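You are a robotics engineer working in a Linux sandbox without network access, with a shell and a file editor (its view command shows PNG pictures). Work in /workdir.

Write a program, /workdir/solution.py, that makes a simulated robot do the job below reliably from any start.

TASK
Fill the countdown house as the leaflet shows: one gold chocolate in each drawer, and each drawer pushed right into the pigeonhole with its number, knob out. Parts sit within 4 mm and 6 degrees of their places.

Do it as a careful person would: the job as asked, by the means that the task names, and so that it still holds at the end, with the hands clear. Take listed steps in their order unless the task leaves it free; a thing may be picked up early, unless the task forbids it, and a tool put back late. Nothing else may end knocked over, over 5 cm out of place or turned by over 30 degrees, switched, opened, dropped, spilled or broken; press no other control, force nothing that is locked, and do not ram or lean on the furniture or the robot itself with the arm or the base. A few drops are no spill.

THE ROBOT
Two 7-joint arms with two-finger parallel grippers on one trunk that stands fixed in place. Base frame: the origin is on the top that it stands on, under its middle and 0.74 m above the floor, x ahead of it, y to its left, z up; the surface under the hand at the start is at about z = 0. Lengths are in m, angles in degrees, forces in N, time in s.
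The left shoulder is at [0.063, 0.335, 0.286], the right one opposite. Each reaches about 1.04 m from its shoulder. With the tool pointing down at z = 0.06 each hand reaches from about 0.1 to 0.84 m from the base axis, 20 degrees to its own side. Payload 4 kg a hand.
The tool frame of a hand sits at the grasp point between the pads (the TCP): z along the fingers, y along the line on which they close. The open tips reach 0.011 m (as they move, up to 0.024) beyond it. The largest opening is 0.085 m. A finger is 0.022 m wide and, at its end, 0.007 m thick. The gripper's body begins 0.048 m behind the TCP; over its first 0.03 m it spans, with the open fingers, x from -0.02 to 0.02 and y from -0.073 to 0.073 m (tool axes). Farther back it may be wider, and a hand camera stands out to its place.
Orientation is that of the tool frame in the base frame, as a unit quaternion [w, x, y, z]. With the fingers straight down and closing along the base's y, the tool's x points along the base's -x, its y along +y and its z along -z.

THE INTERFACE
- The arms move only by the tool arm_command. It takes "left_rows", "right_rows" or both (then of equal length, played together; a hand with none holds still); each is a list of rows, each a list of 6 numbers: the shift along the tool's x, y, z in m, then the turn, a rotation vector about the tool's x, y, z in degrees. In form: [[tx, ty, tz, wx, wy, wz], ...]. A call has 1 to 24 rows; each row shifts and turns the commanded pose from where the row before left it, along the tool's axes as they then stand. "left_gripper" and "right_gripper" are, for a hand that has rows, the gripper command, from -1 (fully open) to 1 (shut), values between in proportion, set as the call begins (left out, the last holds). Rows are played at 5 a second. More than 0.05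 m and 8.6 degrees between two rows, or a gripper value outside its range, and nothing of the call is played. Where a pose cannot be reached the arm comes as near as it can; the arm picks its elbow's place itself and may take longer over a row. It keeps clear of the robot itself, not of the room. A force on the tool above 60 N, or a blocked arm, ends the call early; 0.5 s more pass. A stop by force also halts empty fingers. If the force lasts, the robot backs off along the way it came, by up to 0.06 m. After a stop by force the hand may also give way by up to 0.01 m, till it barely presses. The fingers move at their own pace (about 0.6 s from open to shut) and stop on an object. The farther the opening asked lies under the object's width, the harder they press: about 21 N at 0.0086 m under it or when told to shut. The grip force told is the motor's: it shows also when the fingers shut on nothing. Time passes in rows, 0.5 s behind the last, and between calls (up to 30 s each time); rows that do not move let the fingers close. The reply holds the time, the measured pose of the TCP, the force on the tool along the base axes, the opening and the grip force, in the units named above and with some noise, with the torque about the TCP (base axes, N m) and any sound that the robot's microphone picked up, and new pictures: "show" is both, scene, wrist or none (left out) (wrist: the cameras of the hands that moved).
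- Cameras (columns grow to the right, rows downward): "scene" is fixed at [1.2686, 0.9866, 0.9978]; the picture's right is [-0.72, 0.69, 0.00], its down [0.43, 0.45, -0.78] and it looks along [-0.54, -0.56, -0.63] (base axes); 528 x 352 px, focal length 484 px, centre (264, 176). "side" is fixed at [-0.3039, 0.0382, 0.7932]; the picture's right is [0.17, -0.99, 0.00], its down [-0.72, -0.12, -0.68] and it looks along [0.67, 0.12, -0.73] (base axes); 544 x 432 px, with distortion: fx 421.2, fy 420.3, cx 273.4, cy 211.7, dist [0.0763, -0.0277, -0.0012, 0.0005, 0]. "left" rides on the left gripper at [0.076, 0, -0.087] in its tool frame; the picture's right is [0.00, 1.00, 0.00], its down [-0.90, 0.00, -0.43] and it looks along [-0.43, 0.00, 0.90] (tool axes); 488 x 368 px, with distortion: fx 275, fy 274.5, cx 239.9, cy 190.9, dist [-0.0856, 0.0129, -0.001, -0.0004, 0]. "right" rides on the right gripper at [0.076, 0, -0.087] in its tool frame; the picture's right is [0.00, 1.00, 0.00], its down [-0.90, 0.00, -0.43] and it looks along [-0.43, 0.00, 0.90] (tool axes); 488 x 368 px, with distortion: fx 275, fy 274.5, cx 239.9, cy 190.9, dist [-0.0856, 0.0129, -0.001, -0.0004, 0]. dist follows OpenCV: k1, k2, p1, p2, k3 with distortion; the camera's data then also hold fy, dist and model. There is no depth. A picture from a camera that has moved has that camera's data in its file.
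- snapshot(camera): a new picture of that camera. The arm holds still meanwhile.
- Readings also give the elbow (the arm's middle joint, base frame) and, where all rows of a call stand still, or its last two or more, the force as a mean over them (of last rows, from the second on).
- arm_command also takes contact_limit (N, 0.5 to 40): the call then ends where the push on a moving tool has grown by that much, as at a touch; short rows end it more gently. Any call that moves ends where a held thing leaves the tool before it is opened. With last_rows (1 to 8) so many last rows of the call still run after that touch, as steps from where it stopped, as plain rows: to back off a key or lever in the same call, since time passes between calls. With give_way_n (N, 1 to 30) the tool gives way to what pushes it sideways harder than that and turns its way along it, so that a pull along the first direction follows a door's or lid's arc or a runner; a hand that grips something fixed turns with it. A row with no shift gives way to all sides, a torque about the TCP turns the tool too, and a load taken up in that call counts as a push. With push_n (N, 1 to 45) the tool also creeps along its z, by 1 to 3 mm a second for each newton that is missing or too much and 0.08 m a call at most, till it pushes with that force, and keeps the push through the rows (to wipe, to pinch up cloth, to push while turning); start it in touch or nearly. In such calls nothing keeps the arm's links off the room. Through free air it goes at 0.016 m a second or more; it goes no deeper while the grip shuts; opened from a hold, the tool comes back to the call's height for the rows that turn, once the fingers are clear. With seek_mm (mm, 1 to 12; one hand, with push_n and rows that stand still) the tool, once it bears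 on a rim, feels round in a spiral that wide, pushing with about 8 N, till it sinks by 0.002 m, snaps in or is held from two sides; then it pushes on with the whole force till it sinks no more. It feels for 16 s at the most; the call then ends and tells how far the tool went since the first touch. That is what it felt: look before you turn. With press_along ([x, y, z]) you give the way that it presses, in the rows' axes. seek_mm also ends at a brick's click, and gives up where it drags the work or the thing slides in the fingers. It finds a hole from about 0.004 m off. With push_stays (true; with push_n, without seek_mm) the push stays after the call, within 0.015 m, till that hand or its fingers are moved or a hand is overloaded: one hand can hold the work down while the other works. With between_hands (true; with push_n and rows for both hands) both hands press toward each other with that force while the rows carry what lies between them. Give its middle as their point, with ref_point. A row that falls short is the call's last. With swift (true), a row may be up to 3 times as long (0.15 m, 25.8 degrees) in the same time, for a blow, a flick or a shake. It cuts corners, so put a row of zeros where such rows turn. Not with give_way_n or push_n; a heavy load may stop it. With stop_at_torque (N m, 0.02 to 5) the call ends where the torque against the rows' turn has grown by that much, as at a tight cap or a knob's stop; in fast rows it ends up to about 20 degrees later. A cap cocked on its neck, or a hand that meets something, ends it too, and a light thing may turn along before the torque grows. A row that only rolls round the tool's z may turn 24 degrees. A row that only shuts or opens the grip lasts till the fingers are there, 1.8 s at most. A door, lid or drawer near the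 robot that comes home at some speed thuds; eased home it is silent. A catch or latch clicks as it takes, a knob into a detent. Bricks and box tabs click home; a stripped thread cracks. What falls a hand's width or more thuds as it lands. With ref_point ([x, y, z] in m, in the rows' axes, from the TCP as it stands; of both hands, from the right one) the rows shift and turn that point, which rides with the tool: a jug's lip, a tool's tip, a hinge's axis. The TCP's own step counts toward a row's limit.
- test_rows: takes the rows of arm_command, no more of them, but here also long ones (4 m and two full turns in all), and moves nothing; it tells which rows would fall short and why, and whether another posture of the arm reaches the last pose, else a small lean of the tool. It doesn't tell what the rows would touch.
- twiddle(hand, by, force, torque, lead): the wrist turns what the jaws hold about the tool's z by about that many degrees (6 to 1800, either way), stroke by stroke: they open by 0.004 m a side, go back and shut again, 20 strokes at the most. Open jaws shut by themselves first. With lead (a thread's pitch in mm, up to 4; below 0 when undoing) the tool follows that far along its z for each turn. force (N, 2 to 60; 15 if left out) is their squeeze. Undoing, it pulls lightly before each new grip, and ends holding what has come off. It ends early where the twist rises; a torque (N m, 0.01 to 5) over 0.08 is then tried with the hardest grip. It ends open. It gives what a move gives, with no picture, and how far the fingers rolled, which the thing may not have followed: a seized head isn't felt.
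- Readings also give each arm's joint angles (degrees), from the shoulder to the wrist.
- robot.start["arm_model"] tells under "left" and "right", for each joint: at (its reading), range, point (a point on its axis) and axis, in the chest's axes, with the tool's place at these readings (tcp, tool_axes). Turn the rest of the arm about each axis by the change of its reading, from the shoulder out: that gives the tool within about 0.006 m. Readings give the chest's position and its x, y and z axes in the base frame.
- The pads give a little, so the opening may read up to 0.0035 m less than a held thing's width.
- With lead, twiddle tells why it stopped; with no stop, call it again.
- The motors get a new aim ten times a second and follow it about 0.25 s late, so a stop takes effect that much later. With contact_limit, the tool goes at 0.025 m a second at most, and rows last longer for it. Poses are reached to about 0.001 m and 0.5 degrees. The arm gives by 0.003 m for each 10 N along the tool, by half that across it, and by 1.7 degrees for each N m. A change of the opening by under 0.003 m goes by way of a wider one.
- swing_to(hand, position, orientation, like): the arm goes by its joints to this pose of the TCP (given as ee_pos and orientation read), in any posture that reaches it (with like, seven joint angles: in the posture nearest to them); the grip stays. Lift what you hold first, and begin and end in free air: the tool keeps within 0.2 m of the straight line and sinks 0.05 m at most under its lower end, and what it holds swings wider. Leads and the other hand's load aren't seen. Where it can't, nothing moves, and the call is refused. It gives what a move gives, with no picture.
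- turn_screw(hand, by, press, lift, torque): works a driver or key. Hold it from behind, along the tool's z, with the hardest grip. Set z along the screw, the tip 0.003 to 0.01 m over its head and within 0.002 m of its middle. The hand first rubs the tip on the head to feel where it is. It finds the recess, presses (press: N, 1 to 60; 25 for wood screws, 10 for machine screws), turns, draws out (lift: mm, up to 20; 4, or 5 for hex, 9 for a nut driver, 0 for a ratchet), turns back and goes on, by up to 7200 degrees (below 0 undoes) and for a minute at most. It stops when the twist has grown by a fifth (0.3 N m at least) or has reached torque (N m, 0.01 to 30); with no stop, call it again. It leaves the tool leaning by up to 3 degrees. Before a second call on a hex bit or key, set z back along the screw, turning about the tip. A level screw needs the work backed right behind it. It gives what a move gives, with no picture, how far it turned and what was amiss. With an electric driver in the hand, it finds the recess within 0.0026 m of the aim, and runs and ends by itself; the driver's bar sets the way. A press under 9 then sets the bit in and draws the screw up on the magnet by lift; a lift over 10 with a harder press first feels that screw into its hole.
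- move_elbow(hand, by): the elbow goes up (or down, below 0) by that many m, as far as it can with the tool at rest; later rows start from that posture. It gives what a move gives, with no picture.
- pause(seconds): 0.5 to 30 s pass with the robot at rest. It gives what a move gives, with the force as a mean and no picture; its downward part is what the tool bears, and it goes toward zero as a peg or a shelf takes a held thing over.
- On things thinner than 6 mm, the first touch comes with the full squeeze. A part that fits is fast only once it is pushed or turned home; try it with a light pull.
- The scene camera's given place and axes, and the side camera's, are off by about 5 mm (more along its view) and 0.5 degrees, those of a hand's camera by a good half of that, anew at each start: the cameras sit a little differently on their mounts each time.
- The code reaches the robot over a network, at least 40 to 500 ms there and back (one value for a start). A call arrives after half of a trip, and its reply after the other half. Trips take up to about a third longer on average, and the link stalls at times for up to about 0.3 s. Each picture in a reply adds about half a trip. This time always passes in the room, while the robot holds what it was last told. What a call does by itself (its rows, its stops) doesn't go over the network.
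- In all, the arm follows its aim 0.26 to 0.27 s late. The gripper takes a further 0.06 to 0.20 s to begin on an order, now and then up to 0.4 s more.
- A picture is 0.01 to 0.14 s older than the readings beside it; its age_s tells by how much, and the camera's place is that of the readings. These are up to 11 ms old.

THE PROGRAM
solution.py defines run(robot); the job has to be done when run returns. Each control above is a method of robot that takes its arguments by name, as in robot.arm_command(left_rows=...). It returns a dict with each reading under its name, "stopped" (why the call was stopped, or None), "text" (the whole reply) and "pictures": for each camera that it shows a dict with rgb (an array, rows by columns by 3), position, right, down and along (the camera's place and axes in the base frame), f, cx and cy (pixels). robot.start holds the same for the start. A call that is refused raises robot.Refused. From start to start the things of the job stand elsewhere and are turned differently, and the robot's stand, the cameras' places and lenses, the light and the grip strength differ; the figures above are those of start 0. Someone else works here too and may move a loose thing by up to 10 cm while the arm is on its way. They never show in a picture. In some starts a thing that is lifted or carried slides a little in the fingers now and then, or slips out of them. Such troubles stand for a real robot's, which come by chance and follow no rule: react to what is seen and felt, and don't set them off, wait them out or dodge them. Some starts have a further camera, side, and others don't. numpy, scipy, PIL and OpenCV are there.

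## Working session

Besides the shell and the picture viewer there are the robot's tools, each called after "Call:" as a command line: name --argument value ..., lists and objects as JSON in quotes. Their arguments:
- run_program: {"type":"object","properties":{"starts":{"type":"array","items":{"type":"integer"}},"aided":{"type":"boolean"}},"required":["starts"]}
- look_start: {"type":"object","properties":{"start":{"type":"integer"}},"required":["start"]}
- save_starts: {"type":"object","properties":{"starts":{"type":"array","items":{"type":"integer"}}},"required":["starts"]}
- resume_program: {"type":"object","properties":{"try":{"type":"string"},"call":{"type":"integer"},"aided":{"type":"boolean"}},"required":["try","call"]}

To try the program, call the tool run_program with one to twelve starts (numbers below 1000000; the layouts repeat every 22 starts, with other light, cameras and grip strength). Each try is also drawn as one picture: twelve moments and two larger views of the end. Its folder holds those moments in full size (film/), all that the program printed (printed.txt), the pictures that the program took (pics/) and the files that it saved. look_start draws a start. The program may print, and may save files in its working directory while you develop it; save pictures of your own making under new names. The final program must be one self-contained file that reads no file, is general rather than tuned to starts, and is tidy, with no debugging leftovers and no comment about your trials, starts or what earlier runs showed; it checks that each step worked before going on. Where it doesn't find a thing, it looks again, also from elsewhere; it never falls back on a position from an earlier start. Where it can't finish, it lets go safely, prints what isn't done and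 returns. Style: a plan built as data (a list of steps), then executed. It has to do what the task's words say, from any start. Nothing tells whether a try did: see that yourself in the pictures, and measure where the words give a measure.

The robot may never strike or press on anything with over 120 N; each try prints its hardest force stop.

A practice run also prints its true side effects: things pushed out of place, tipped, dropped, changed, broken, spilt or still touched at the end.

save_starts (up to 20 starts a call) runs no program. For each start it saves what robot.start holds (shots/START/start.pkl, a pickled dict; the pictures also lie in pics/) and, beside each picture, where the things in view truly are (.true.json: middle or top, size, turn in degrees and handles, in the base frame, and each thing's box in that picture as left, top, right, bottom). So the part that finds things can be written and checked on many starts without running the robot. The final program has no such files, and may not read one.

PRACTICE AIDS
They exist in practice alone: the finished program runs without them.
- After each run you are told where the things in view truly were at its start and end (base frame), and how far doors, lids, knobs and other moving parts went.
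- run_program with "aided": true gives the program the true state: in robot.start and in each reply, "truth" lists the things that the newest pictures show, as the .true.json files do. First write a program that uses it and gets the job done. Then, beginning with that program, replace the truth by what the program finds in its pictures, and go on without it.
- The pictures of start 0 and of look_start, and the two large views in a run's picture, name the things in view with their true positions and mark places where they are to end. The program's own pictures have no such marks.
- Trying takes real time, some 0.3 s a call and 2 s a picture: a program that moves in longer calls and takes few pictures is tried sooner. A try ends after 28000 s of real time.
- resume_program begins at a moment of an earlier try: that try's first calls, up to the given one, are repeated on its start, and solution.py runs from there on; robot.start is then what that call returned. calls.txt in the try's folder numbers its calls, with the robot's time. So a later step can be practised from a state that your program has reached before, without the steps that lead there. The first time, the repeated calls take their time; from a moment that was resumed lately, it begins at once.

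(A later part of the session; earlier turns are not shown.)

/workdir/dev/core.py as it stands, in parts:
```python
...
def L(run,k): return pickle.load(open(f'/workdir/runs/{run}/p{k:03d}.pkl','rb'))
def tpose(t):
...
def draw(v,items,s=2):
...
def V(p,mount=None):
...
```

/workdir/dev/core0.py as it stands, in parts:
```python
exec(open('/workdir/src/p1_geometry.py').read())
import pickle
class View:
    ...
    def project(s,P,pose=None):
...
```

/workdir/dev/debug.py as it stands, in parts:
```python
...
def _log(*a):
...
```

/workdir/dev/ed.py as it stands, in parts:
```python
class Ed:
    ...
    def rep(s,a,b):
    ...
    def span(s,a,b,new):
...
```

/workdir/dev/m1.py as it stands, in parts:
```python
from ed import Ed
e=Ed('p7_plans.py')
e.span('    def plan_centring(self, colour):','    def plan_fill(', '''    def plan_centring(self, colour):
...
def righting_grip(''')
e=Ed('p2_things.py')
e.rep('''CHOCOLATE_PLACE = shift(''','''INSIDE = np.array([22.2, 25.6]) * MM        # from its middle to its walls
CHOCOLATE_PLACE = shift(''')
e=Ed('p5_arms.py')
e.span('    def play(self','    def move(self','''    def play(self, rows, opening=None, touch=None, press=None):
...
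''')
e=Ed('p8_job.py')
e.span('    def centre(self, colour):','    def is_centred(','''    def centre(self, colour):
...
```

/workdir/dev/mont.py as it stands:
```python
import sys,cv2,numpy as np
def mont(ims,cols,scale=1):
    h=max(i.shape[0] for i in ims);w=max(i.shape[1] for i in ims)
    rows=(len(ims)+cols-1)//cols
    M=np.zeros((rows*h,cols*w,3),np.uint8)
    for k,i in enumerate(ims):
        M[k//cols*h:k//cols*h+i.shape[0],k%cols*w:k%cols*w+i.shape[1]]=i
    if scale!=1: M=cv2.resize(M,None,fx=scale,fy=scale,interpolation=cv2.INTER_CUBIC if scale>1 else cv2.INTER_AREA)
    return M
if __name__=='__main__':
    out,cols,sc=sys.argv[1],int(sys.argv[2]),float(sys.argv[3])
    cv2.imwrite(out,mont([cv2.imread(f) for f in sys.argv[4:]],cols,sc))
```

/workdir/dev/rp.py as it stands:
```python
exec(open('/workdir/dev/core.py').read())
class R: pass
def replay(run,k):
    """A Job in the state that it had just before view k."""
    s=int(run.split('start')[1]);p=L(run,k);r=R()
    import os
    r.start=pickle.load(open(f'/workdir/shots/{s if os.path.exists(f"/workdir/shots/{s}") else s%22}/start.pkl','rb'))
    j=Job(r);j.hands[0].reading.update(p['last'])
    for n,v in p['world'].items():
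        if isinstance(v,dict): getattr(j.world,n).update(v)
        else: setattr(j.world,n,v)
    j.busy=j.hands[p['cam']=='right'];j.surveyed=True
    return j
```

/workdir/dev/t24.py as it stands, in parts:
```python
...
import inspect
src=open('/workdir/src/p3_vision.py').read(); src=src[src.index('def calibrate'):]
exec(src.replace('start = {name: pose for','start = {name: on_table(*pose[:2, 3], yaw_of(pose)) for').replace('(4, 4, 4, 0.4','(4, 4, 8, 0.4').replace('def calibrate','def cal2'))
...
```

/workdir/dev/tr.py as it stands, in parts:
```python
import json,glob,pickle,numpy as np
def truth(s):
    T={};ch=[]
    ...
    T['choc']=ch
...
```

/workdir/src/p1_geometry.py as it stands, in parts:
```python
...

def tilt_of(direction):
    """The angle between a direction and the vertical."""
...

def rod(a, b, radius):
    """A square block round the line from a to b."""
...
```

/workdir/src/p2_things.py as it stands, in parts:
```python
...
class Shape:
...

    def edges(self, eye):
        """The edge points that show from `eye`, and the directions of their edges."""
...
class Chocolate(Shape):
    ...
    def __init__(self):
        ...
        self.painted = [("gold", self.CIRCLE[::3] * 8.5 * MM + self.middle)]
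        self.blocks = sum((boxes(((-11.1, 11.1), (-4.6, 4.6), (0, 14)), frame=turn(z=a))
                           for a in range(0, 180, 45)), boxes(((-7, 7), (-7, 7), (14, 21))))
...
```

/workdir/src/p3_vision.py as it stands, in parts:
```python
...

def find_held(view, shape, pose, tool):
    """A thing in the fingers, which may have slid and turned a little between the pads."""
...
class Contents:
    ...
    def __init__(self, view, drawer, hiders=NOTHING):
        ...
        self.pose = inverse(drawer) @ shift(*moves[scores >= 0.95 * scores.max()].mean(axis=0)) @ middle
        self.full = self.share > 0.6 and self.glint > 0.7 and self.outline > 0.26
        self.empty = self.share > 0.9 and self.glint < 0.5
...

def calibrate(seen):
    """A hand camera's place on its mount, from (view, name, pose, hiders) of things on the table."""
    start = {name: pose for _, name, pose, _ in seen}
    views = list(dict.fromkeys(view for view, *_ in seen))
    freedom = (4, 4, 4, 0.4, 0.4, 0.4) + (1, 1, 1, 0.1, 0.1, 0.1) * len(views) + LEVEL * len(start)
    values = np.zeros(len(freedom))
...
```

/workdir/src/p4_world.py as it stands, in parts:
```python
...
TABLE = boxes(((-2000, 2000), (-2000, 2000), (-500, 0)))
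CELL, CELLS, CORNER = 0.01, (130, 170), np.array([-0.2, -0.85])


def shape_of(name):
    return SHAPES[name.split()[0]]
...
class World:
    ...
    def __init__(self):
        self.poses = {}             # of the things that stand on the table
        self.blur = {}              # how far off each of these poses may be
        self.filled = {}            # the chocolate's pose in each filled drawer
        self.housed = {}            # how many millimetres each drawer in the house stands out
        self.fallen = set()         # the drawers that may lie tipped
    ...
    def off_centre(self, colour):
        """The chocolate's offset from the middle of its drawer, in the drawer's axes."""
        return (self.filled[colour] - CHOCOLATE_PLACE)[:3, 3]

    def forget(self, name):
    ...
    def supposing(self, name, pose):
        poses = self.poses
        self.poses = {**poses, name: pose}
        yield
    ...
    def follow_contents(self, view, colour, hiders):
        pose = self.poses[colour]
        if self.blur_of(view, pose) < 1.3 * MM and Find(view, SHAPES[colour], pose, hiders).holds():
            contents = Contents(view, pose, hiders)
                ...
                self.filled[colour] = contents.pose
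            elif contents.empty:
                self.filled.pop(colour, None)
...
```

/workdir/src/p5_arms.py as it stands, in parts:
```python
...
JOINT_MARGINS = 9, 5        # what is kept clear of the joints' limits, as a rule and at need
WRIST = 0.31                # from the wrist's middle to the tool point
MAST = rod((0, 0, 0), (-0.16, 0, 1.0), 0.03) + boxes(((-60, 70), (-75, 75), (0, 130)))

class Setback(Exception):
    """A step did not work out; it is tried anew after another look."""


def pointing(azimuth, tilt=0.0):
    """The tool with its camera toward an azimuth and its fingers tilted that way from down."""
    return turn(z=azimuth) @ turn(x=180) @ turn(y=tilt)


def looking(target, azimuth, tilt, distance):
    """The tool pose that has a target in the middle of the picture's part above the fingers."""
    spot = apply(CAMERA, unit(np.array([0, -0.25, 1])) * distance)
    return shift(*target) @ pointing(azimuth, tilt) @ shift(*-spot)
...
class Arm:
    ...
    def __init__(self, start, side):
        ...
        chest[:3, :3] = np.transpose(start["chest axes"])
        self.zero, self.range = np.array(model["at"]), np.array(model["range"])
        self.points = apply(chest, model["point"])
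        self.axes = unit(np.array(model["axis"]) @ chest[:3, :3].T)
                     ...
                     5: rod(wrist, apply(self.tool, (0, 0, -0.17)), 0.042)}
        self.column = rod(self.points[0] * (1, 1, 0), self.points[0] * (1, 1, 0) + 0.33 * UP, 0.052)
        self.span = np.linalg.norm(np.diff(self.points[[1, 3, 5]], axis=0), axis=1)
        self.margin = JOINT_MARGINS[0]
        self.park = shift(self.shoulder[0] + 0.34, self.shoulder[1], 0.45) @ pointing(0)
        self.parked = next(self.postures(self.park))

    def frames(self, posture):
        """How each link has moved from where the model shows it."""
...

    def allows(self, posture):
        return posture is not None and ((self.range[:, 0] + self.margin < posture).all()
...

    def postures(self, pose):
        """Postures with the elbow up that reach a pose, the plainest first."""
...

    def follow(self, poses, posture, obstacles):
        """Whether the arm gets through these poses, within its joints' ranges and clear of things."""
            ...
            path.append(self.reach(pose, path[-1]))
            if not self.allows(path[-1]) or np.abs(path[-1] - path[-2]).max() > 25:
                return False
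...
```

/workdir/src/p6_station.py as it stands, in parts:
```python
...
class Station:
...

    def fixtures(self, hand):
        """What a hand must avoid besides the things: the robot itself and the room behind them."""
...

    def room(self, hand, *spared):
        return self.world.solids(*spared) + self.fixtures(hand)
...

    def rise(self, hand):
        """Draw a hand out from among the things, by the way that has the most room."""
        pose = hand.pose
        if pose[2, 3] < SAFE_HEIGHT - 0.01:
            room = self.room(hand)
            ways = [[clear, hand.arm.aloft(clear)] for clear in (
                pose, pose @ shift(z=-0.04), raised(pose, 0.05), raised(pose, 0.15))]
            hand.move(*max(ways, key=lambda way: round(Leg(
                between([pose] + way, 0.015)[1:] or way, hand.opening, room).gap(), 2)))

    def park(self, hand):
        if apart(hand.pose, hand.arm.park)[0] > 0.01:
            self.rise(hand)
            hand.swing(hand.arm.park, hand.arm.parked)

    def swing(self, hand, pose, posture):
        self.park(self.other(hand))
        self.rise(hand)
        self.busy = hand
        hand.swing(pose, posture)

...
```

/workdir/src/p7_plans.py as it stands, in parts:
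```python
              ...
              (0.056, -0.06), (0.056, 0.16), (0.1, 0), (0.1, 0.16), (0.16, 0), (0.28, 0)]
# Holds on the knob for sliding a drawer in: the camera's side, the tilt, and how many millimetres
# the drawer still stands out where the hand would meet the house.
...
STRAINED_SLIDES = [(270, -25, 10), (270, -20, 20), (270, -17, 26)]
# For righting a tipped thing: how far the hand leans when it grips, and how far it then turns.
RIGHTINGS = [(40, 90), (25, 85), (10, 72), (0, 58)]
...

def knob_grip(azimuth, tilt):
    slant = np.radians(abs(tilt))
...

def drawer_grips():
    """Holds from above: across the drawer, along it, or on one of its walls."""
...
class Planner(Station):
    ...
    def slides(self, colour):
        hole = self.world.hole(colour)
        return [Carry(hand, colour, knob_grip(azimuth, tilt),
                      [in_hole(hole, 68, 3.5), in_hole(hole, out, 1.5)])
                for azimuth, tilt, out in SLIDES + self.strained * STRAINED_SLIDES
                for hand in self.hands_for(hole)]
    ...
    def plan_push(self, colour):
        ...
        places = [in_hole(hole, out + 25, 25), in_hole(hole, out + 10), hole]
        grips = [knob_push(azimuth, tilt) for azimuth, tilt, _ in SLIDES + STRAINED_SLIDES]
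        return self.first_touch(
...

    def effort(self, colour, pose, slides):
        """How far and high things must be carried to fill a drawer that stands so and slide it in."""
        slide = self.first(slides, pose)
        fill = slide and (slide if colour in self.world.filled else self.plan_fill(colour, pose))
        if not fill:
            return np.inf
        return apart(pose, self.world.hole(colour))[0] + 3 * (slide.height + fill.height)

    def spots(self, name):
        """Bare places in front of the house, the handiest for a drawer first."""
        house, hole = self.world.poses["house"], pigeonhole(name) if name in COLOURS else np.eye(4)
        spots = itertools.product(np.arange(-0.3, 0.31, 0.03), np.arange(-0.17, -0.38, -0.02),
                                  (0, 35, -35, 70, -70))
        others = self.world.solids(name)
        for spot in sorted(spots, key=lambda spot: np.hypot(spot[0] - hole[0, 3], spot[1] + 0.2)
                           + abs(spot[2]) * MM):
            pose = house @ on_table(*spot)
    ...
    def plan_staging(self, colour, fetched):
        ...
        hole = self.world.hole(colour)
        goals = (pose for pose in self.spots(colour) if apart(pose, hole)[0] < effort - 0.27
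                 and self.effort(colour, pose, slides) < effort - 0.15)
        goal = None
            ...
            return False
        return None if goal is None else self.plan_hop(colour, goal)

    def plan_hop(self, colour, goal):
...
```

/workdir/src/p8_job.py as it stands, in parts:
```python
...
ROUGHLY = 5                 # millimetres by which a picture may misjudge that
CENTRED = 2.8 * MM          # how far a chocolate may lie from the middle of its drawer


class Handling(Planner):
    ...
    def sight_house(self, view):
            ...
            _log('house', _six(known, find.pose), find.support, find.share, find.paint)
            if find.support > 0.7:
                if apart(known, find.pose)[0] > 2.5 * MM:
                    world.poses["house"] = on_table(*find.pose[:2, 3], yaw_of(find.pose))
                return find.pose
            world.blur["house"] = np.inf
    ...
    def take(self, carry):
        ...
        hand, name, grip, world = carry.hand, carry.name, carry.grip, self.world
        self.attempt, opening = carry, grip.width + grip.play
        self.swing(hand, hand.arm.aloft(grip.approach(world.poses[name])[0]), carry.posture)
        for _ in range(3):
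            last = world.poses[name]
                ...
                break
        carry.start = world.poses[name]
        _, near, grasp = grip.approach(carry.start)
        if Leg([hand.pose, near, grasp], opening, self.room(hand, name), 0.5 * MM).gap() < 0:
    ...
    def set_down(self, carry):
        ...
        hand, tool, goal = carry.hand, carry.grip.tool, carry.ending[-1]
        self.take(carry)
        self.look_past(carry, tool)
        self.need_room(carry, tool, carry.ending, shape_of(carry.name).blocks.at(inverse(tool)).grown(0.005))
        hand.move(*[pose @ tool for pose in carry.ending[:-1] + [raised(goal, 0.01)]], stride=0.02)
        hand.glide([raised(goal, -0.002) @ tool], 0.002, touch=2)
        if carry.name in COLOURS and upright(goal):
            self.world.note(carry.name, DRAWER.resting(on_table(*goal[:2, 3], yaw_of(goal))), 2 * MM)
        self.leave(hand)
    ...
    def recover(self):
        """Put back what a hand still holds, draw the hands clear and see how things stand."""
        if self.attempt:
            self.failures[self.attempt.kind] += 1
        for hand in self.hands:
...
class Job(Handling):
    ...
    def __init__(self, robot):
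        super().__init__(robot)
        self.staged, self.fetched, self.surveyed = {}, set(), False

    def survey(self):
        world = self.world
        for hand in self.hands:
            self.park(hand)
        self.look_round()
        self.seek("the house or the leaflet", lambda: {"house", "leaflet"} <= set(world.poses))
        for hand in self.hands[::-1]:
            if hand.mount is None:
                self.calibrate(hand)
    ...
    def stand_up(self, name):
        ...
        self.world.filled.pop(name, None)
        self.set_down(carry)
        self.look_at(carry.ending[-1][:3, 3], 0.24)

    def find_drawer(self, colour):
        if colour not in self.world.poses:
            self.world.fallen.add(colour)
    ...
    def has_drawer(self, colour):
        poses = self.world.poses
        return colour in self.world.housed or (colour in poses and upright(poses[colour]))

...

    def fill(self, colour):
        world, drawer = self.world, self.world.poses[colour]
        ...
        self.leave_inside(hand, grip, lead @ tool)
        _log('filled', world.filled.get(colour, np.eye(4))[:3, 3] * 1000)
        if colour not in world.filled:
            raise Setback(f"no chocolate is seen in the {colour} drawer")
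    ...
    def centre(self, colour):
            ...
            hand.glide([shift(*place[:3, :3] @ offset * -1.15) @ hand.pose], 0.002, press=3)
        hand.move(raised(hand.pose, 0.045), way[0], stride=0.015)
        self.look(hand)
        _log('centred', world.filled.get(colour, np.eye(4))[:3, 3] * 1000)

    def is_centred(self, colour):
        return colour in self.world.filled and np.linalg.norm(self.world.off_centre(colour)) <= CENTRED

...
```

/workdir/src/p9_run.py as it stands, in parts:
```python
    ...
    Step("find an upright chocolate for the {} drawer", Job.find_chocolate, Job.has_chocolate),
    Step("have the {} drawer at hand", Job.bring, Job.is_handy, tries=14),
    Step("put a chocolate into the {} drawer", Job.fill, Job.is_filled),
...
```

Call:
resume_program --try "018_start22" --call 113

```text
start 22: the program ran to its end; ended at 369 s after 5 calls; force stops 0; side effects: none; picture: runs/019_start22/film.png
truly, at the start (base frame, m): countdown house middle [0.389, 0.072, 0.109], turned -180.0 degrees; red little drawer middle [0.726, 0.199, 0.021], turned -177.0 degrees; gold chocolate middle [0.165, 0.187, 0.015], turned 169.0 degrees; orange little drawer middle [0.635, 0.337, 0.021], turned 175.0 degrees; gold chocolate middle [0.112, 0.197, 0.015], turned -151.0 degrees; yellow little drawer middle [0.448, 0.273, 0.021], turned 168.0 degrees; gold chocolate middle [0.059, 0.207, 0.015], turned -111.0 degrees; green little drawer middle [0.835, 0.338, 0.021], turned -145.0 degrees; gold chocolate middle [0.006, 0.217, 0.015], turned -71.0 degrees; teal little drawer middle [0.533, 0.32, 0.021], turned 180.0 degrees; gold chocolate middle [0.155, 0.132, 0.015], turned -31.0 degrees; blue little drawer middle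 [0.645, 0.202, 0.021], turned 167.0 degrees; gold chocolate middle [0.102, 0.142, 0.015], turned 9.0 degrees; purple little drawer middle [0.72, 0.341, 0.021], turned -174.0 degrees; gold chocolate middle [0.049, 0.152, 0.015], turned 49.0 degrees; pink little drawer middle [0.869, 0.182, 0.021], turned 166.0 degrees
truly, at the end (base frame, m): countdown house middle [0.389, 0.072, 0.109], turned -180.0 degrees; red little drawer middle [0.476, 0.103, 0.107], turned -180.0 degrees; gold chocolate middle [0.476, 0.095, 0.101], turned 170.0 degrees; orange little drawer middle [0.361, 0.302, 0.021], turned 179.0 degrees; gold chocolate middle [0.112, 0.197, 0.015], turned -151.0 degrees; yellow little drawer middle [0.448, 0.273, 0.021], turned 168.0 degrees; gold chocolate middle [0.059, 0.207, 0.015], turned -111.0 degrees; green little drawer middle [0.835, 0.338, 0.021], turned -145.0 degrees; gold chocolate middle [0.006, 0.217, 0.015], turned -71.0 degrees; teal little drawer middle [0.533, 0.32, 0.021], turned 180.0 degrees; gold chocolate middle [0.155, 0.132, 0.015], turned -31.0 degrees; blue little drawer middle [0.645, 0.202, 0.021], turned 167.0 degrees; gold chocolate middle [0.102, 0.142, 0.015], turned 9.0 degrees; purple little drawer middle [0.72, 0.341, 0.021], turned -174.0 degrees; gold chocolate middle [0.049, 0.152, 0.015], turned 49.0 degrees; pink little drawer middle [0.869, 0.182, 0.021], turned 166.0 degrees
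[0.  0.2 0.3] [  79.8   33.9  -30.9   58.    16.8   91.9 -106.5] [ 2.3  4.   4.  76.  -0.4 99.9  1.6]
-0.8022423866456465
(0.059, 0.207, 14) 14 every row is in reach
(0.059, 0.207, -14) 14 right hand would fall short: row 5, 6, 7, 8, 9, 10, 11, 12, 13 (row 5: the arm would meet the other arm; short by 0.009 m and 0.0 degrees; another posture of the arm reaches the last pose)
(0.059, 0.207, 0) 14 right hand would fall short: row 6, 7, 8, 9, 10, 11, 12, 13 (row 6: the arm would meet the other arm; short by 0.019 m and 0.0 degrees; another posture of the arm reaches the last pose)
(0.059, 0.19, 0) 14 every row is in reach
(0.059, 0.17, 0) 14 every row is in reach
```

```bash
cd /workdir/dev && export OMP_NUM_THREADS=1 && cat > t25.py <<'EOF'
exec(open('/workdir/dev/rp.py').read())
j=replay('018_start22',110);w=j.world
h=j.hands[1];idle=j.hands[0].arm
q0=np.array([79.8,33.9,-30.9,58.,16.8,91.9,-106.5]);T0=h.arm.frames(q0)[6]@h.arm.tool
def round_post(c,r,top): return sum((boxes(((-r,r),(-.414*r,.414*r),(0,top)),frame=shift(*c)@turn(z=a)) for a in range(0,180,45)),NOTHING)
col=round_post(idle.points[0]*(1,1,0),48,340)
IL=idle.links([np.array([2.3,4.,4.,76.,-0.4,99.9,1.6])])
for x,y,t in ((.059,.207,14),(.059,.207,-14),(.059,.207,0),(.059,.19,0),(.059,.17,0)):
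    g=chocolate_grip(pointing(-.8,t));goal=g.approach(shift(x,y,.004))[0];q=q0;a=[];b=[];c=[];d=[]
    for T in between([T0,goal],.02):
        q=h.arm.reach(T,q);hand=(HAND_BODY+fingers(.04)).at(T);links=h.arm.links([q])
        a.append(hand.gap(col,.1));b.append(hand.gap(IL,.1));c.append(links.gap(col,.1));d.append(links.gap(IL,.1))
    print((x,y,t));[print('   ',n,(np.array(v)*1000).round().astype(int)) for n,v in (('hand-col',a),('hand-links',b),('links-links',d))]
for q in ([79,36,-28,73,22,77,-109],[98,42,9,89,11,48,-92],[96,47,9,91,11,41,-92]):
    q=np.array(q,float);T=h.arm.frames(q)[6]@h.arm.tool
    hand=(HAND_BODY+fingers(.04)).at(T);links=h.arm.links([q])
    print(T[:3,3]*1000,[['%.0f'%(1000*a.gap(b,0.2)) for b in (col,IL)] for a in (hand,links)])
EOF
python t25.py; cat > t26.py <<'EOF'
exec(open('/workdir/dev/core.py').read())
import os
for run,c,ks in (('018_start5','red',range(14,20)),('018_start10','yellow',range(41,47))):
  for k in ks:
    if os.path.exists(f'/workdir/runs/{run}/p{k:03d}.pkl'):
        p=L(run,k);f=p['world']['filled'].get(c);print(run,k,'tilt %.0f'%tilt_of(-p['tool'][:3,2]),None if f is None else (f-CHOCOLATE_PLACE)[:3,3]*1000)
EOF
python t26.py
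```

```text
(0.059, 0.207, 14)
    hand-col [26 19 14 13 12 12 11 10 10  9  8  8  7]
    hand-links [ 19  18  18  17  25  43  60  77  94 100 100 100 100]
    links-links [30 31 32 33 34 35 36 37 38 39 41 51 63]
(0.059, 0.207, -14)
    hand-col [25 18 14 13 12 12 11 10 10  9  9  8  7]
    hand-links [ 19  18  18  17  32  51  69  88 100 100 100 100 100]
    links-links [20 11  9 10 11  9  4  7  6 14 23 33 43]
(0.059, 0.207, 0)
    hand-col [25 19 14 13 12 12 11 10 10  9  8  8  7]
    hand-links [ 19  18  18  17  29  47  66  85 100 100 100 100 100]
    links-links [25 21 17 13  9  5  2  1  0  0 -1 10 24]
(0.059, 0.19, 0)
    hand-col [25 19 18 18 19 20 20 21 21 22 23 23 24]
    hand-links [ 20  21  22  22  29  48  67  85 100 100 100 100 100]
    links-links [26 23 20 17 14 11 10 11 12 12 13 20 35]
(0.059, 0.17, 0)
    hand-col [25 20 22 24 27 29 31 33 35 37 40 42 44]
    hand-links [ 22  24  26  28  31  48  67  86 100 100 100 100 100]
    links-links [27 25 23 22 20 18 20 22 25 27 29 33 49]
[ 49.65 196.6  239.92] [['17', '34'], ['69', '21']]
[111.21 200.91  93.41] [['17', '175'], ['28', '48']]
[127.58 198.93  39.9 ] [['20', '200'], ['30', '84']]
018_start5 14 tilt 0 None
018_start5 15 tilt 0 None
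018_start5 16 tilt 47 [ 0.5  0.  -0. ]
018_start5 17 tilt 47 [ 0.5 -6.5 -0. ]
018_start5 18 tilt 47 [ 0.5 -6.5 -0. ]
018_start5 19 tilt 47 [ 0.5 -6.5 -0. ]
018_start10 41 tilt 14 None
018_start10 42 tilt 14 None
018_start10 43 tilt 14 None
018_start10 44 tilt 41 [ 0.5 -0.5  0. ]
018_start10 45 tilt 41 [-1.67 -5.67  0.  ]
018_start10 46 tilt 41 [-1.67 -5.67  0.  ]
```

```bash
cd /workdir/dev && export OMP_NUM_THREADS=1 && cat > t26.py <<'EOF'
exec(open('/workdir/dev/core.py').read())
ims=[]
for run,c,k in (('018_start5','red',16),('018_start10','yellow',44),('018_start5','red',15)):
    p=L(run,k);v=V(p);T=L(run,k+1)['world']['poses'].get(c)
    T=tpose([t for t in p['truth'] if t['name'].startswith(c)][0]);T=find_again(v,c,T).pose
    C=Contents(v,T);print(C.share,C.glint,C.outline,(C.pose-CHOCOLATE_PLACE)[:3,3]*1000,tilt_of(unit(v.eye-apply(T,DRAWER.middle))))
    im=draw(v,[(CHOCOLATE,T@C.pose)],3); u=v.project(apply(T,DRAWER.middle))*3
    ims.append(im[max(0,int(u[1])-200):max(0,int(u[1])-200)+400,int(u[0])-200:int(u[0])+200])
cv2.imwrite('a.png',mont(ims,3,1))
EOF
python t26.py
```

```text
1.0 1.2028012 0.38973144 [ 1. -6. -0.] 31.208632762684225
1.0 1.1910481 0.32780555 [-1.67 -5.67  0.  ] 25.994622947169063
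1.0 1.3525481 0.4758563 [ 0.5 -0.  -0. ] 7.723679119156036
```

View /workdir/dev/a.png

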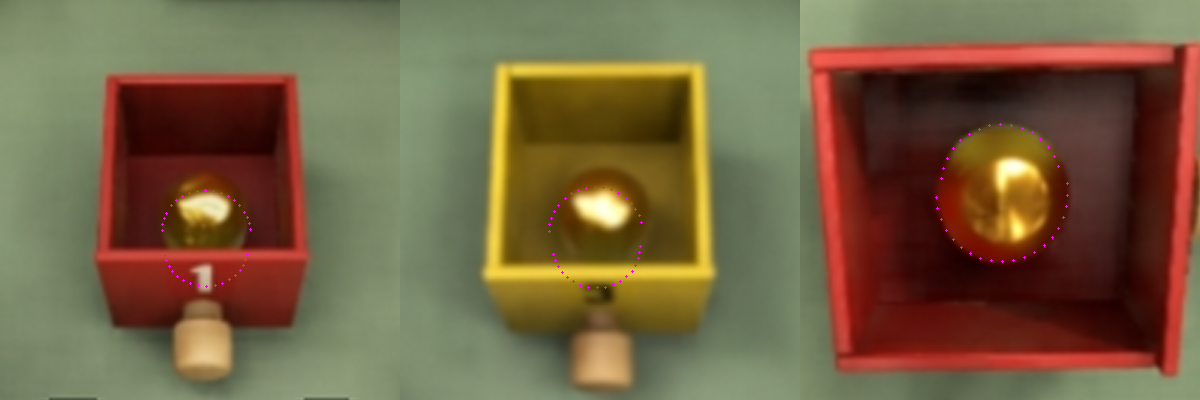

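```bash
cd /workdir/dev && export OMP_NUM_THREADS=1 && rm -rf src_018 && cp -r ../src src_018 && cat > m3.py <<'EOF'
from ed import Ed
e=Ed('p3_vision.py')
e.rep('''def find_held(''','''def find_unplaced(view, shape, pose, hiders):
    """The best find close to a pose, for a camera whose place along its view is in doubt."""
    starts = [shift(*view.pose[:3, 2] * depth * MM) @ pose for depth in (0, -5, 5, -10, 10)]
    return max((Find(view, shape, refine(view, shape, start, hiders, (20, 20, 20, 0, 0, 20)), hiders)
                for start in starts), key=lambda find: find.support)


def find_held(''')
e.rep('start = {name: pose for _, name, pose, _ in seen}','start = {name: levelled(pose) for _, name, pose, _ in seen}')
e.rep('(4, 4, 4, 0.4, 0.4, 0.4)','(4, 4, 8, 0.4, 0.4, 0.4)')
e.rep('''        self.full = self.share''','''        slant = tilt_of(unit(view.eye - middle[:3, 3]))
        self.doubt = (1 + (slant / 15) ** 2) / view.scale(middle[:3, 3]) / max(self.share, 0.1) ** 2
        self.full = self.share''')
e=Ed('p1_geometry.py')
e.rep('''def tilt_of(''','''def levelled(pose, point=(0, 0, 0)):
    """The pose set upright on the table, with this point of it kept over the same place."""
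    return on_table(*apply(pose, point)[:2], yaw_of(pose)) @ shift(-point[0], -point[1])


def tilt_of(''')
e=Ed('p4_world.py')
e.rep('''def shape_of(''','''class Setback(Exception):
    """A step did not work out; it is tried anew after another look."""


class Known(dict):
    """What is known of each thing; to need what isn't known is a setback."""

    def __missing__(self, name):
        raise Setback(f"{name} has been lost from sight")


def shape_of(''')
e.span('        self.poses = {}  ','        self.housed = {}','''        self.poses = Known()        # of the things that stand on the table
        self.blur = {}              # how far off each of these poses may be
        self.filled = Known()       # the contents of each filled drawer
''')
e.rep('''        return (self.filled[colour] - CHOCOLATE_PLACE)[:3, 3]
''','''        return (self.filled[colour].pose - CHOCOLATE_PLACE)[:3, 3]

    def centred(self, colour):
        return colour in self.filled and np.linalg.norm(self.off_centre(colour)) <= CENTRED
''')
e.rep('''np.array([-0.2, -0.85])
''','''np.array([-0.2, -0.85])
CENTRED = 2.8 * MM          # how far a chocolate may lie from the middle of its drawer
''')
e.rep('self.poses = {**poses, name: pose}','self.poses = Known({**poses, name: pose})')
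e.span('        if self.blur_of(view, pose) < 1.3','            elif contents.empty','''        if self.blur_of(view, pose) < 1.3 * MM and Find(view, SHAPES[colour], pose, hiders).holds(0.5):
            contents = Contents(view, pose, hiders)
            if contents.full and contents.doubt < 1.5 * self.filled.get(colour, contents).doubt:
                self.filled[colour] = contents
''')
e=Ed('p5_arms.py')
e.span('class Setback','def pointing','')
e.rep('''        self.zero, self.range = np.array(model["at"]), np.array(model["range"])
''','''        self.zero, self.range = np.array(model["at"]), np.array(model["range"], float)
        self.range[3, 0] = STRAIGHT
''')
e.rep('''WRIST = 0.31 ''','''STRAIGHT = 13               # the bend at which an elbow counts as stretched out
WRIST = 0.31 ''')
e.span('        self.column = rod(','        self.span','''        self.column = post(48, 340).at(shift(*self.points[0, :2]))
''')
e.span('        self.park = shift(','    def frames','''        self.set_park(0)

    def set_park(self, azimuth):
        """Where the hand waits, high above the table, and the posture for that."""
        self.park = on_table(*self.shoulder[:2], azimuth) @ shift(0.34 + abs(azimuth) * 0.002, 0, 0.45)
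        self.park = self.park @ pointing(0)
        self.parked = next(self.postures(self.park))

''')
e=Ed('p1_geometry.py')
e.rep('''def rod(''','''def post(radius, height):
    """An upright eight-sided block, with its sizes in millimetres."""
    ranges = (-radius, radius), (-0.414 * radius, 0.414 * radius), (0, height)
    return sum((boxes(ranges, frame=turn(z=angle)) for angle in range(0, 180, 45)), Blocks())


def rod(''')
e=Ed('p2_things.py')
e.span('        self.blocks = sum((boxes(((-11.1','    def edges','''        self.blocks = post(11.1, 14) + boxes(((-7, 7), (-7, 7), (14, 21)))

''')
e=Ed('p6_station.py')
e.span('    def fixtures(','    def room(','''    def backward(self):
        """The way toward the wall that the house and the leaflet turn their backs on."""
        return unit(sum((pose[:3, 1] for name, pose in self.world.poses.items()
                         if name in ("house", "leaflet")), np.zeros(3)))

    def choose_parks(self):
        """Let each hand wait away from the other where the room is open on its side."""
        x, y, _ = -self.backward()
        for hand, limits in zip(self.hands, ((0, 70), (-70, 0))):
            hand.arm.set_park(np.clip(np.degrees(np.arctan2(y, x)), *limits))

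    def fixtures(self, hand):
        """What a hand must avoid besides the things: the robot itself and the room behind them."""
        idle, back = self.other(hand).arm, self.backward()
        blocks = MAST + hand.arm.column + idle.column + idle.body(idle.parked).grown(0.015)
        if back.any():
            limit = max(arm.shoulder @ back for arm in (hand.arm, idle)) + 0.16
            frame = shift(*back * limit) @ turn(z=np.degrees(np.arctan2(back[1], back[0])))
            blocks += boxes(((0, 500), (-1500, 1500), (0, 1500)), frame=frame)
        return blocks

''')
e.span('    def rise(','    def park(','''    def rise(self, hand):
        """Draw a hand out from among the things, by the way with the most room that the arm can go."""
        room, untried = self.room(hand), list(range(5))
        while hand.pose[2, 3] < SAFE_HEIGHT - 0.02:
            pose = hand.pose
            inward = shift(*unit((hand.arm.shoulder - pose[:3, 3]) * (1, 1, 0)) * 0.04)
            ways = [[pose, clear, hand.arm.aloft(clear)] for clear in (
                pose, pose @ shift(z=-0.04), raised(pose, 0.05), raised(pose, 0.15),
                inward @ raised(pose, 0.06))]

            def merit(index):
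                gap = Leg(between(ways[index], 0.015)[1:], hand.opening, room).gap()
                return gap > 0, hand.arm.follow(ways[index], hand.posture, NOTHING, 0), round(gap, 2)

            if not untried:
                raise Setback(f"the {hand.side} hand can't be drawn clear")
            untried.remove(best := max(untried, key=merit))
            hand.glide(ways[best][1:])

''')
e.span('    def calibrate(',None,'''    def sightings(self, hand, target, distance, azimuths):
        """Look at a place from several sides; which things each picture shows, and where."""
        world, seen = self.world, []
        for azimuth in azimuths:
            known = dict(world.poses)
            view = self.visit(hand, (looking(target, azimuth + angle, tilt, distance)
                                     for angle in (0, 25, -25, 45) for tilt in (15, 30, 0, -15)))
            for name, pose in {**known, **world.poses}.items() if view else ():
                hiders = view.hiders + world.solids(name)
                if name in COLOURS + ("house",) and Find(view, SHAPES[name], pose, hiders).share > 0.5:
                    find = find_unplaced(view, SHAPES[name], find_again(view, name, pose, hiders).pose, hiders)
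                    if find.holds(0.65, 0.5):
                        seen.append((view, name, find.pose, hiders))
        return seen

    def calibrate(self, hand):
        """Find where a hand's camera sits, from pictures of the same things from all round and close by."""
        house, shoulder = self.world.poses["house"], hand.arm.shoulder
        target = apply(house, (0, -0.1, 0.05))
        outward = (target - shoulder) * (1, 1, 0)
        target = target - unit(outward) * max(np.linalg.norm(outward) - 0.46, 0)
        seen = self.sightings(hand, target, 0.36, yaw_of(house) + np.array([90, 0, 270, 180]))
        if len({id(view) for view, *_ in seen}) < 2:
            raise Setback(f"too little was seen to calibrate the {hand.side} camera")
        hand.mount = calibrate(seen)
        drawers = [apply(pose, DRAWER.middle) for name, pose in self.world.poses.items() if name in COLOURS]
        if drawers:
            target = min(drawers, key=lambda middle: np.linalg.norm(middle - shoulder))
            x, y, _ = target - shoulder
            azimuths = np.degrees(np.arctan2(y, x)) + np.array([0, 120])
            hand.mount = calibrate(seen + self.sightings(hand, target, 0.2, azimuths))


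''')
e=Ed('p5_arms.py')
e.span('    def allows(','    def postures','''    def allows(self, posture, margin=None):
        margin = self.margin if margin is None else margin
        return posture is not None and ((self.range[:, 0] + margin < posture).all()
                                        and (posture < self.range[:, 1] - margin).all())

''')
e.rep('def follow(self, poses, posture, obstacles):','def follow(self, poses, posture, obstacles, margin=None):')
e.rep('if not self.allows(path[-1]) or','if not self.allows(path[-1], margin) or')
e=Ed('p7_plans.py')
e.span('# Holds on the knob','# For righting','''# Holds on the knob for sliding a drawer in: the camera's side, the hand's tilt, its roll round the
# knob, and how many millimetres the drawer still stands out where the hand would meet the house.
SLIDES = [(90, tilt, roll, out) for roll in (0, 12, -12, 20, -20)
          for tilt, out in ((55, 0), (47, 0), (41, 12), (35, 20))]
STRAINED_SLIDES = [(270, -25, 0, 10), (270, -20, 0, 20), (270, -17, 0, 26)]
''')
e.span('def knob_grip(','def drawer_grips','''def at_knob(azimuth, tilt, roll, reach, sink):
    """Fingertips whose foremost edge is so far before the drawer and lowest edge so far under the knob's axis."""
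    slant, axis = np.radians(abs(tilt)), shift(z=15 * MM) @ turn(y=roll)
    tips = np.array([0, -reach - 11 * np.cos(slant), 11 * np.sin(slant) - sink]) * MM
    return apply(axis, tips), turn(y=roll) @ pointing(azimuth, tilt)


def knob_grip(azimuth, tilt, roll):
    tips, attitude = at_knob(azimuth, tilt, roll, 1, 10 - abs(roll) / 6)
    return Grip.at(tips, attitude, KNOB_WIDTH, (20 - abs(roll) / 2) * MM, 0.014, 0.008)


def knob_push(azimuth, tilt, roll):
    """Shut fingers with their leading edge on the end of the knob."""
    tips, attitude = at_knob(azimuth, tilt, roll, 18, 22 * np.sin(np.radians(abs(tilt))))
    return Grip.at(tips, attitude, 0.0, 0.0, 0.0, 0.0)


''')
e.rep('knob_grip(azimuth, tilt),\n','knob_grip(azimuth, tilt, roll),\n')
e.rep('for azimuth, tilt, out in SLIDES + self.strained','for azimuth, tilt, roll, out in SLIDES + self.strained')
e.rep('[knob_push(azimuth, tilt) for azimuth, tilt, _ in SLIDES + STRAINED_SLIDES]','[knob_push(*hold) for *hold, _ in SLIDES + STRAINED_SLIDES]')
e.span('    def effort(','    def spots(','''    def effort(self, colour, pose, slides):
        """How far and high things must be carried to fill a drawer that stands so and slide it in."""
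        world, slide = self.world, self.first(slides, pose)
        if slide:
            effort = apart(pose, world.hole(colour))[0] + 3 * slide.height
        else:
            effort = 1.5 if self.strained and not world.centred(colour) else np.inf
        if effort == np.inf or world.centred(colour):
            return effort
        if colour in world.filled:
            with world.supposing(colour, pose):
                return effort + (self.plan_centring(colour) is None)
        fill = self.plan_fill(colour, pose)
        return effort + 3 * fill.height if fill else np.inf

''')
e.rep('''        goals = (pose for pose in self.spots(colour) if apart(pose, hole)[0] < effort - 0.27
                 and self.effort(colour, pose, slides) < effort - 0.15)''','''        goals = (pose for pose in itertools.islice(self.spots(colour), 200)
                 if apart(pose, hole)[0] < effort - 0.27 and self.effort(colour, pose, slides) < effort - 0.15)''')
e.rep('''        return None if goal is None else self.plan_hop(colour, goal)
''','''        if goal is not None:
            return self.plan_hop(colour, goal)
        return self.plan_freeing() if self.strained and colour not in self.world.filled else None

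    def plan_freeing(self):
        """A carry that takes a chocolate out of a tight corner, to a bare place on the table."""
        places = [pose[:3, 3] for pose in itertools.islice(self.spots("chocolate"), 0, 120, 30)]

        def carries():
            for tilt, place, spin, name, azimuth, hand in itertools.product(
                    (0, 20, -20, 36, -36), places, (0, 70, -70), self.world.good_chocolates(),
                    range(0, 360, 30), self.hands):
                if np.linalg.norm(place - self.world.poses[name][:3, 3]) > 0.05:
                    goal = shift(*place) @ turn(z=spin)
                    grip = chocolate_grip(pointing(azimuth, tilt), UP * (7 + abs(tilt) / 12) * MM)
                    yield Carry(hand, name, grip, [raised(goal, 0.02), goal])

        return self.first(carries())
''')
e=Ed('p8_job.py')
e.rep('CENTRED = 2.8 * MM          # how far a chocolate may lie from the middle of its drawer\n','')
e.rep('''            if find.support > 0.7:
                if apart(known, find.pose)[0] > 2.5 * MM:
                    world.poses["house"] = on_table(*find.pose[:2, 3], yaw_of(find.pose))
''','''            if find.support > 0.55:
                level = levelled(find.pose, np.array([0, HOUSE_FRONT, HOLE_FLOORS[0]]) * MM)
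                if find.support > 0.8 and apart(known, level)[0] > 2.5 * MM:
                    world.poses["house"] = level
''')
e.rep('''        self.seek("the house or the leaflet", lambda: {"house", "leaflet"} <= set(world.poses))
''','''        self.seek("the house or the leaflet", lambda: {"house", "leaflet"} <= set(world.poses))
        self.choose_parks()
''')
e.rep('self.world.note(carry.name, DRAWER.resting(on_table(*goal[:2, 3], yaw_of(goal))), 2 * MM)','self.world.note(carry.name, levelled(goal), 2 * MM)')
e.rep('''        if self.attempt:
            self.failures''','''        self.world.staged.clear()
        if self.attempt:
            self.failures''')
e.rep('self.staged, self.fetched, self.surveyed = {}, set(), False','self.fetched, self.surveyed = set(), False')
e.rep('''            self.set_down(carry)
            self.fetched.add(colour)
        else:
            self.staged[colour] = self.world.poses[colour]
''','''            self.set_down(carry)
            self.fetched.add(carry.name)
        else:
            self.world.staged[colour] = self.world.poses[colour]
''')
e.span('        poses = self.world.poses\n        return colour in self.world.housed or (colour in poses and colour in self.staged','    def fill(','''        world = self.world
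        return colour in world.housed or (colour in world.poses and colour in world.staged and np.less(
            apart(world.poses[colour], world.staged[colour]), (0.01, 8)).all())

''')
e.rep("        _log('filled', world.filled.get(colour, np.eye(4))[:3, 3] * 1000)\n","        _log('filled', colour in world.filled and world.off_centre(colour) * 1000)\n")
e.rep("""        hand.move(raised(hand.pose, 0.045), way[0], stride=0.015)
        self.look(hand)
        _log('centred', world.filled.get(colour, np.eye(4))[:3, 3] * 1000)
""","""        world.filled[colour].doubt = np.inf
        hand.move(raised(hand.pose, 0.045), way[0], stride=0.015)
        self.look(hand)
        _log('centred', colour in world.filled and world.off_centre(colour) * 1000)
""")
e.rep('return colour in self.world.filled and np.linalg.norm(self.world.off_centre(colour)) <= CENTRED','return self.world.centred(colour)')
e.rep('''        self.take(carry)
        tool, view = self.held(carry, carry.grip.tool)
        for _ in range(3):
            if colour not in world.filled:
                raise Setback(f"the {colour} drawer is empty")
''','''        self.take(carry)
        tool, view = self.held(carry, carry.grip.tool)
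        for _ in range(3):
''')
e.rep('''        carry.start = world.poses[name]
''','''        if checked != (name in world.filled, world.centred(name)):
            raise Setback(f"the {name} drawer's contents aren't as they were")
        carry.start = world.poses[name]
''')
e.rep('''        self.attempt, opening = carry, grip.width + grip.play
''','''        self.attempt, opening = carry, grip.width + grip.play
        checked = name in world.filled, world.centred(name)
''')
e=Ed('p4_world.py')
e.rep('''        self.housed = {}  ''','''        self.staged = {}            # where each drawer was found to have room to be worked at
        self.housed = {}  ''')
e=Ed('p9_run.py')
e.rep('tries=14','tries=24')
EOF
PYTHONPATH=. python m3.py && cd .. && dev/mk.sh dev/debug.py && cd dev && (timeout 570 python t8.py 0 > o1.txt 2>&1 & timeout 570 python t8.py 16 13 > o2.txt 2>&1; wait; cat o1.txt o2.txt)
```

```text
0: | Fl50/0/6 Cl14/6 Sl55/6 Pl40 26s | Fl50/0/6 Cr14/2 Sl55/6 Pl20 30s | Fl50/1/2 Cr14/2 Sl55/2 Pl20 68s | Fl3/6/6 Cr14/6 Sl42/2 Pl37 22s | Fl50/1/2 Cr0/2 Sl55/2 Pl20 54s | Fl50/0/2 Cr26/2 Sl55/2 Pl20 16s | Fl50/0/2 Cr14/2 Sl55/2 Pl20 6s | Fl57/3/2 Fl3/4/2 Cr14/2 Sl42/2 Pl42 15s
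16: | Fl50/0/6 Cr14/6 Sl55/6 Pl17 25s | Fl50/0/6 Cr14/6 Sl55/2 Pl20 21s | Cr26/2 Sl42/2 Pl37 5s | Fl50/2/6! Fl57/3/2! Cr0/6 Sl45/2! Pr17 9s | Fl50/0/2 Cr26/6 Sl55/2 Pl20 25s | Fl50/0/2 Cr14/2 Sl55/2 Pl20 15s | Fl3/5/2 Cr14/2 Sl42/2 Pl42 15s | Fl50/2/2! Fl57/3/2! Cr0/2 NOSLIDE260s
```

```bash
cd /workdir; ls; wc -l src/*.py; ls dev | head -100; ls runs
```

```text
dev
pics
runs
shots
solution.py
src
start0
   191 src/p1_geometry.py
   219 src/p2_things.py
   436 src/p3_vision.py
   147 src/p4_world.py
   237 src/p5_arms.py
   142 src/p6_station.py
   347 src/p7_plans.py
   368 src/p8_job.py
    58 src/p9_run.py
  2145 total
a.png
b.png
c.png
contents.pkl
core.py
core0.py
debug.py
dims.py
dims2.py
e1.py
e10.py
e2.py
e3.py
e4.py
e5.py
e6.py
e7.py
e8.py
e9.py
ed.py
fin.py
lg.py
lib0.py
m1.py
m2.py
m3.py
mk.sh
mont.py
mounts.pkl
o1.txt
o2.txt
pm.py
rect.py
rp.py
sh2.py
show.py
src_013
src_018
t1.py
t10.py
t11.py
t12.py
t13.py
t14.py
t15.py
t16.py
t17.py
t18.py
t19.py
t2.py
t20.py
t21.py
t22.py
t23.py
t24.py
t25.py
t26.py
t3.py
t4.py
t5.py
t6.py
t7.py
t8.py
t9.py
top.py
tr.py
tt.py
v1.py
v2.py
v3.py
v4.py
z.py
003_start1
004_start1
005_start13
006_start1
006_start16
007_start1
008_start1
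009_start1
010_start1
011_start2
011_start6
012_start2
012_start7
012_start9
013_start1
013_start13
013_start2
013_start3
013_start4
013_start6
014_start1
014_start6
015_start1
015_start6
016_start1
016_start6
017_start1
017_start6
018_start10
018_start11
018_start22
018_start38
018_start5
018_start8
019_start22
```

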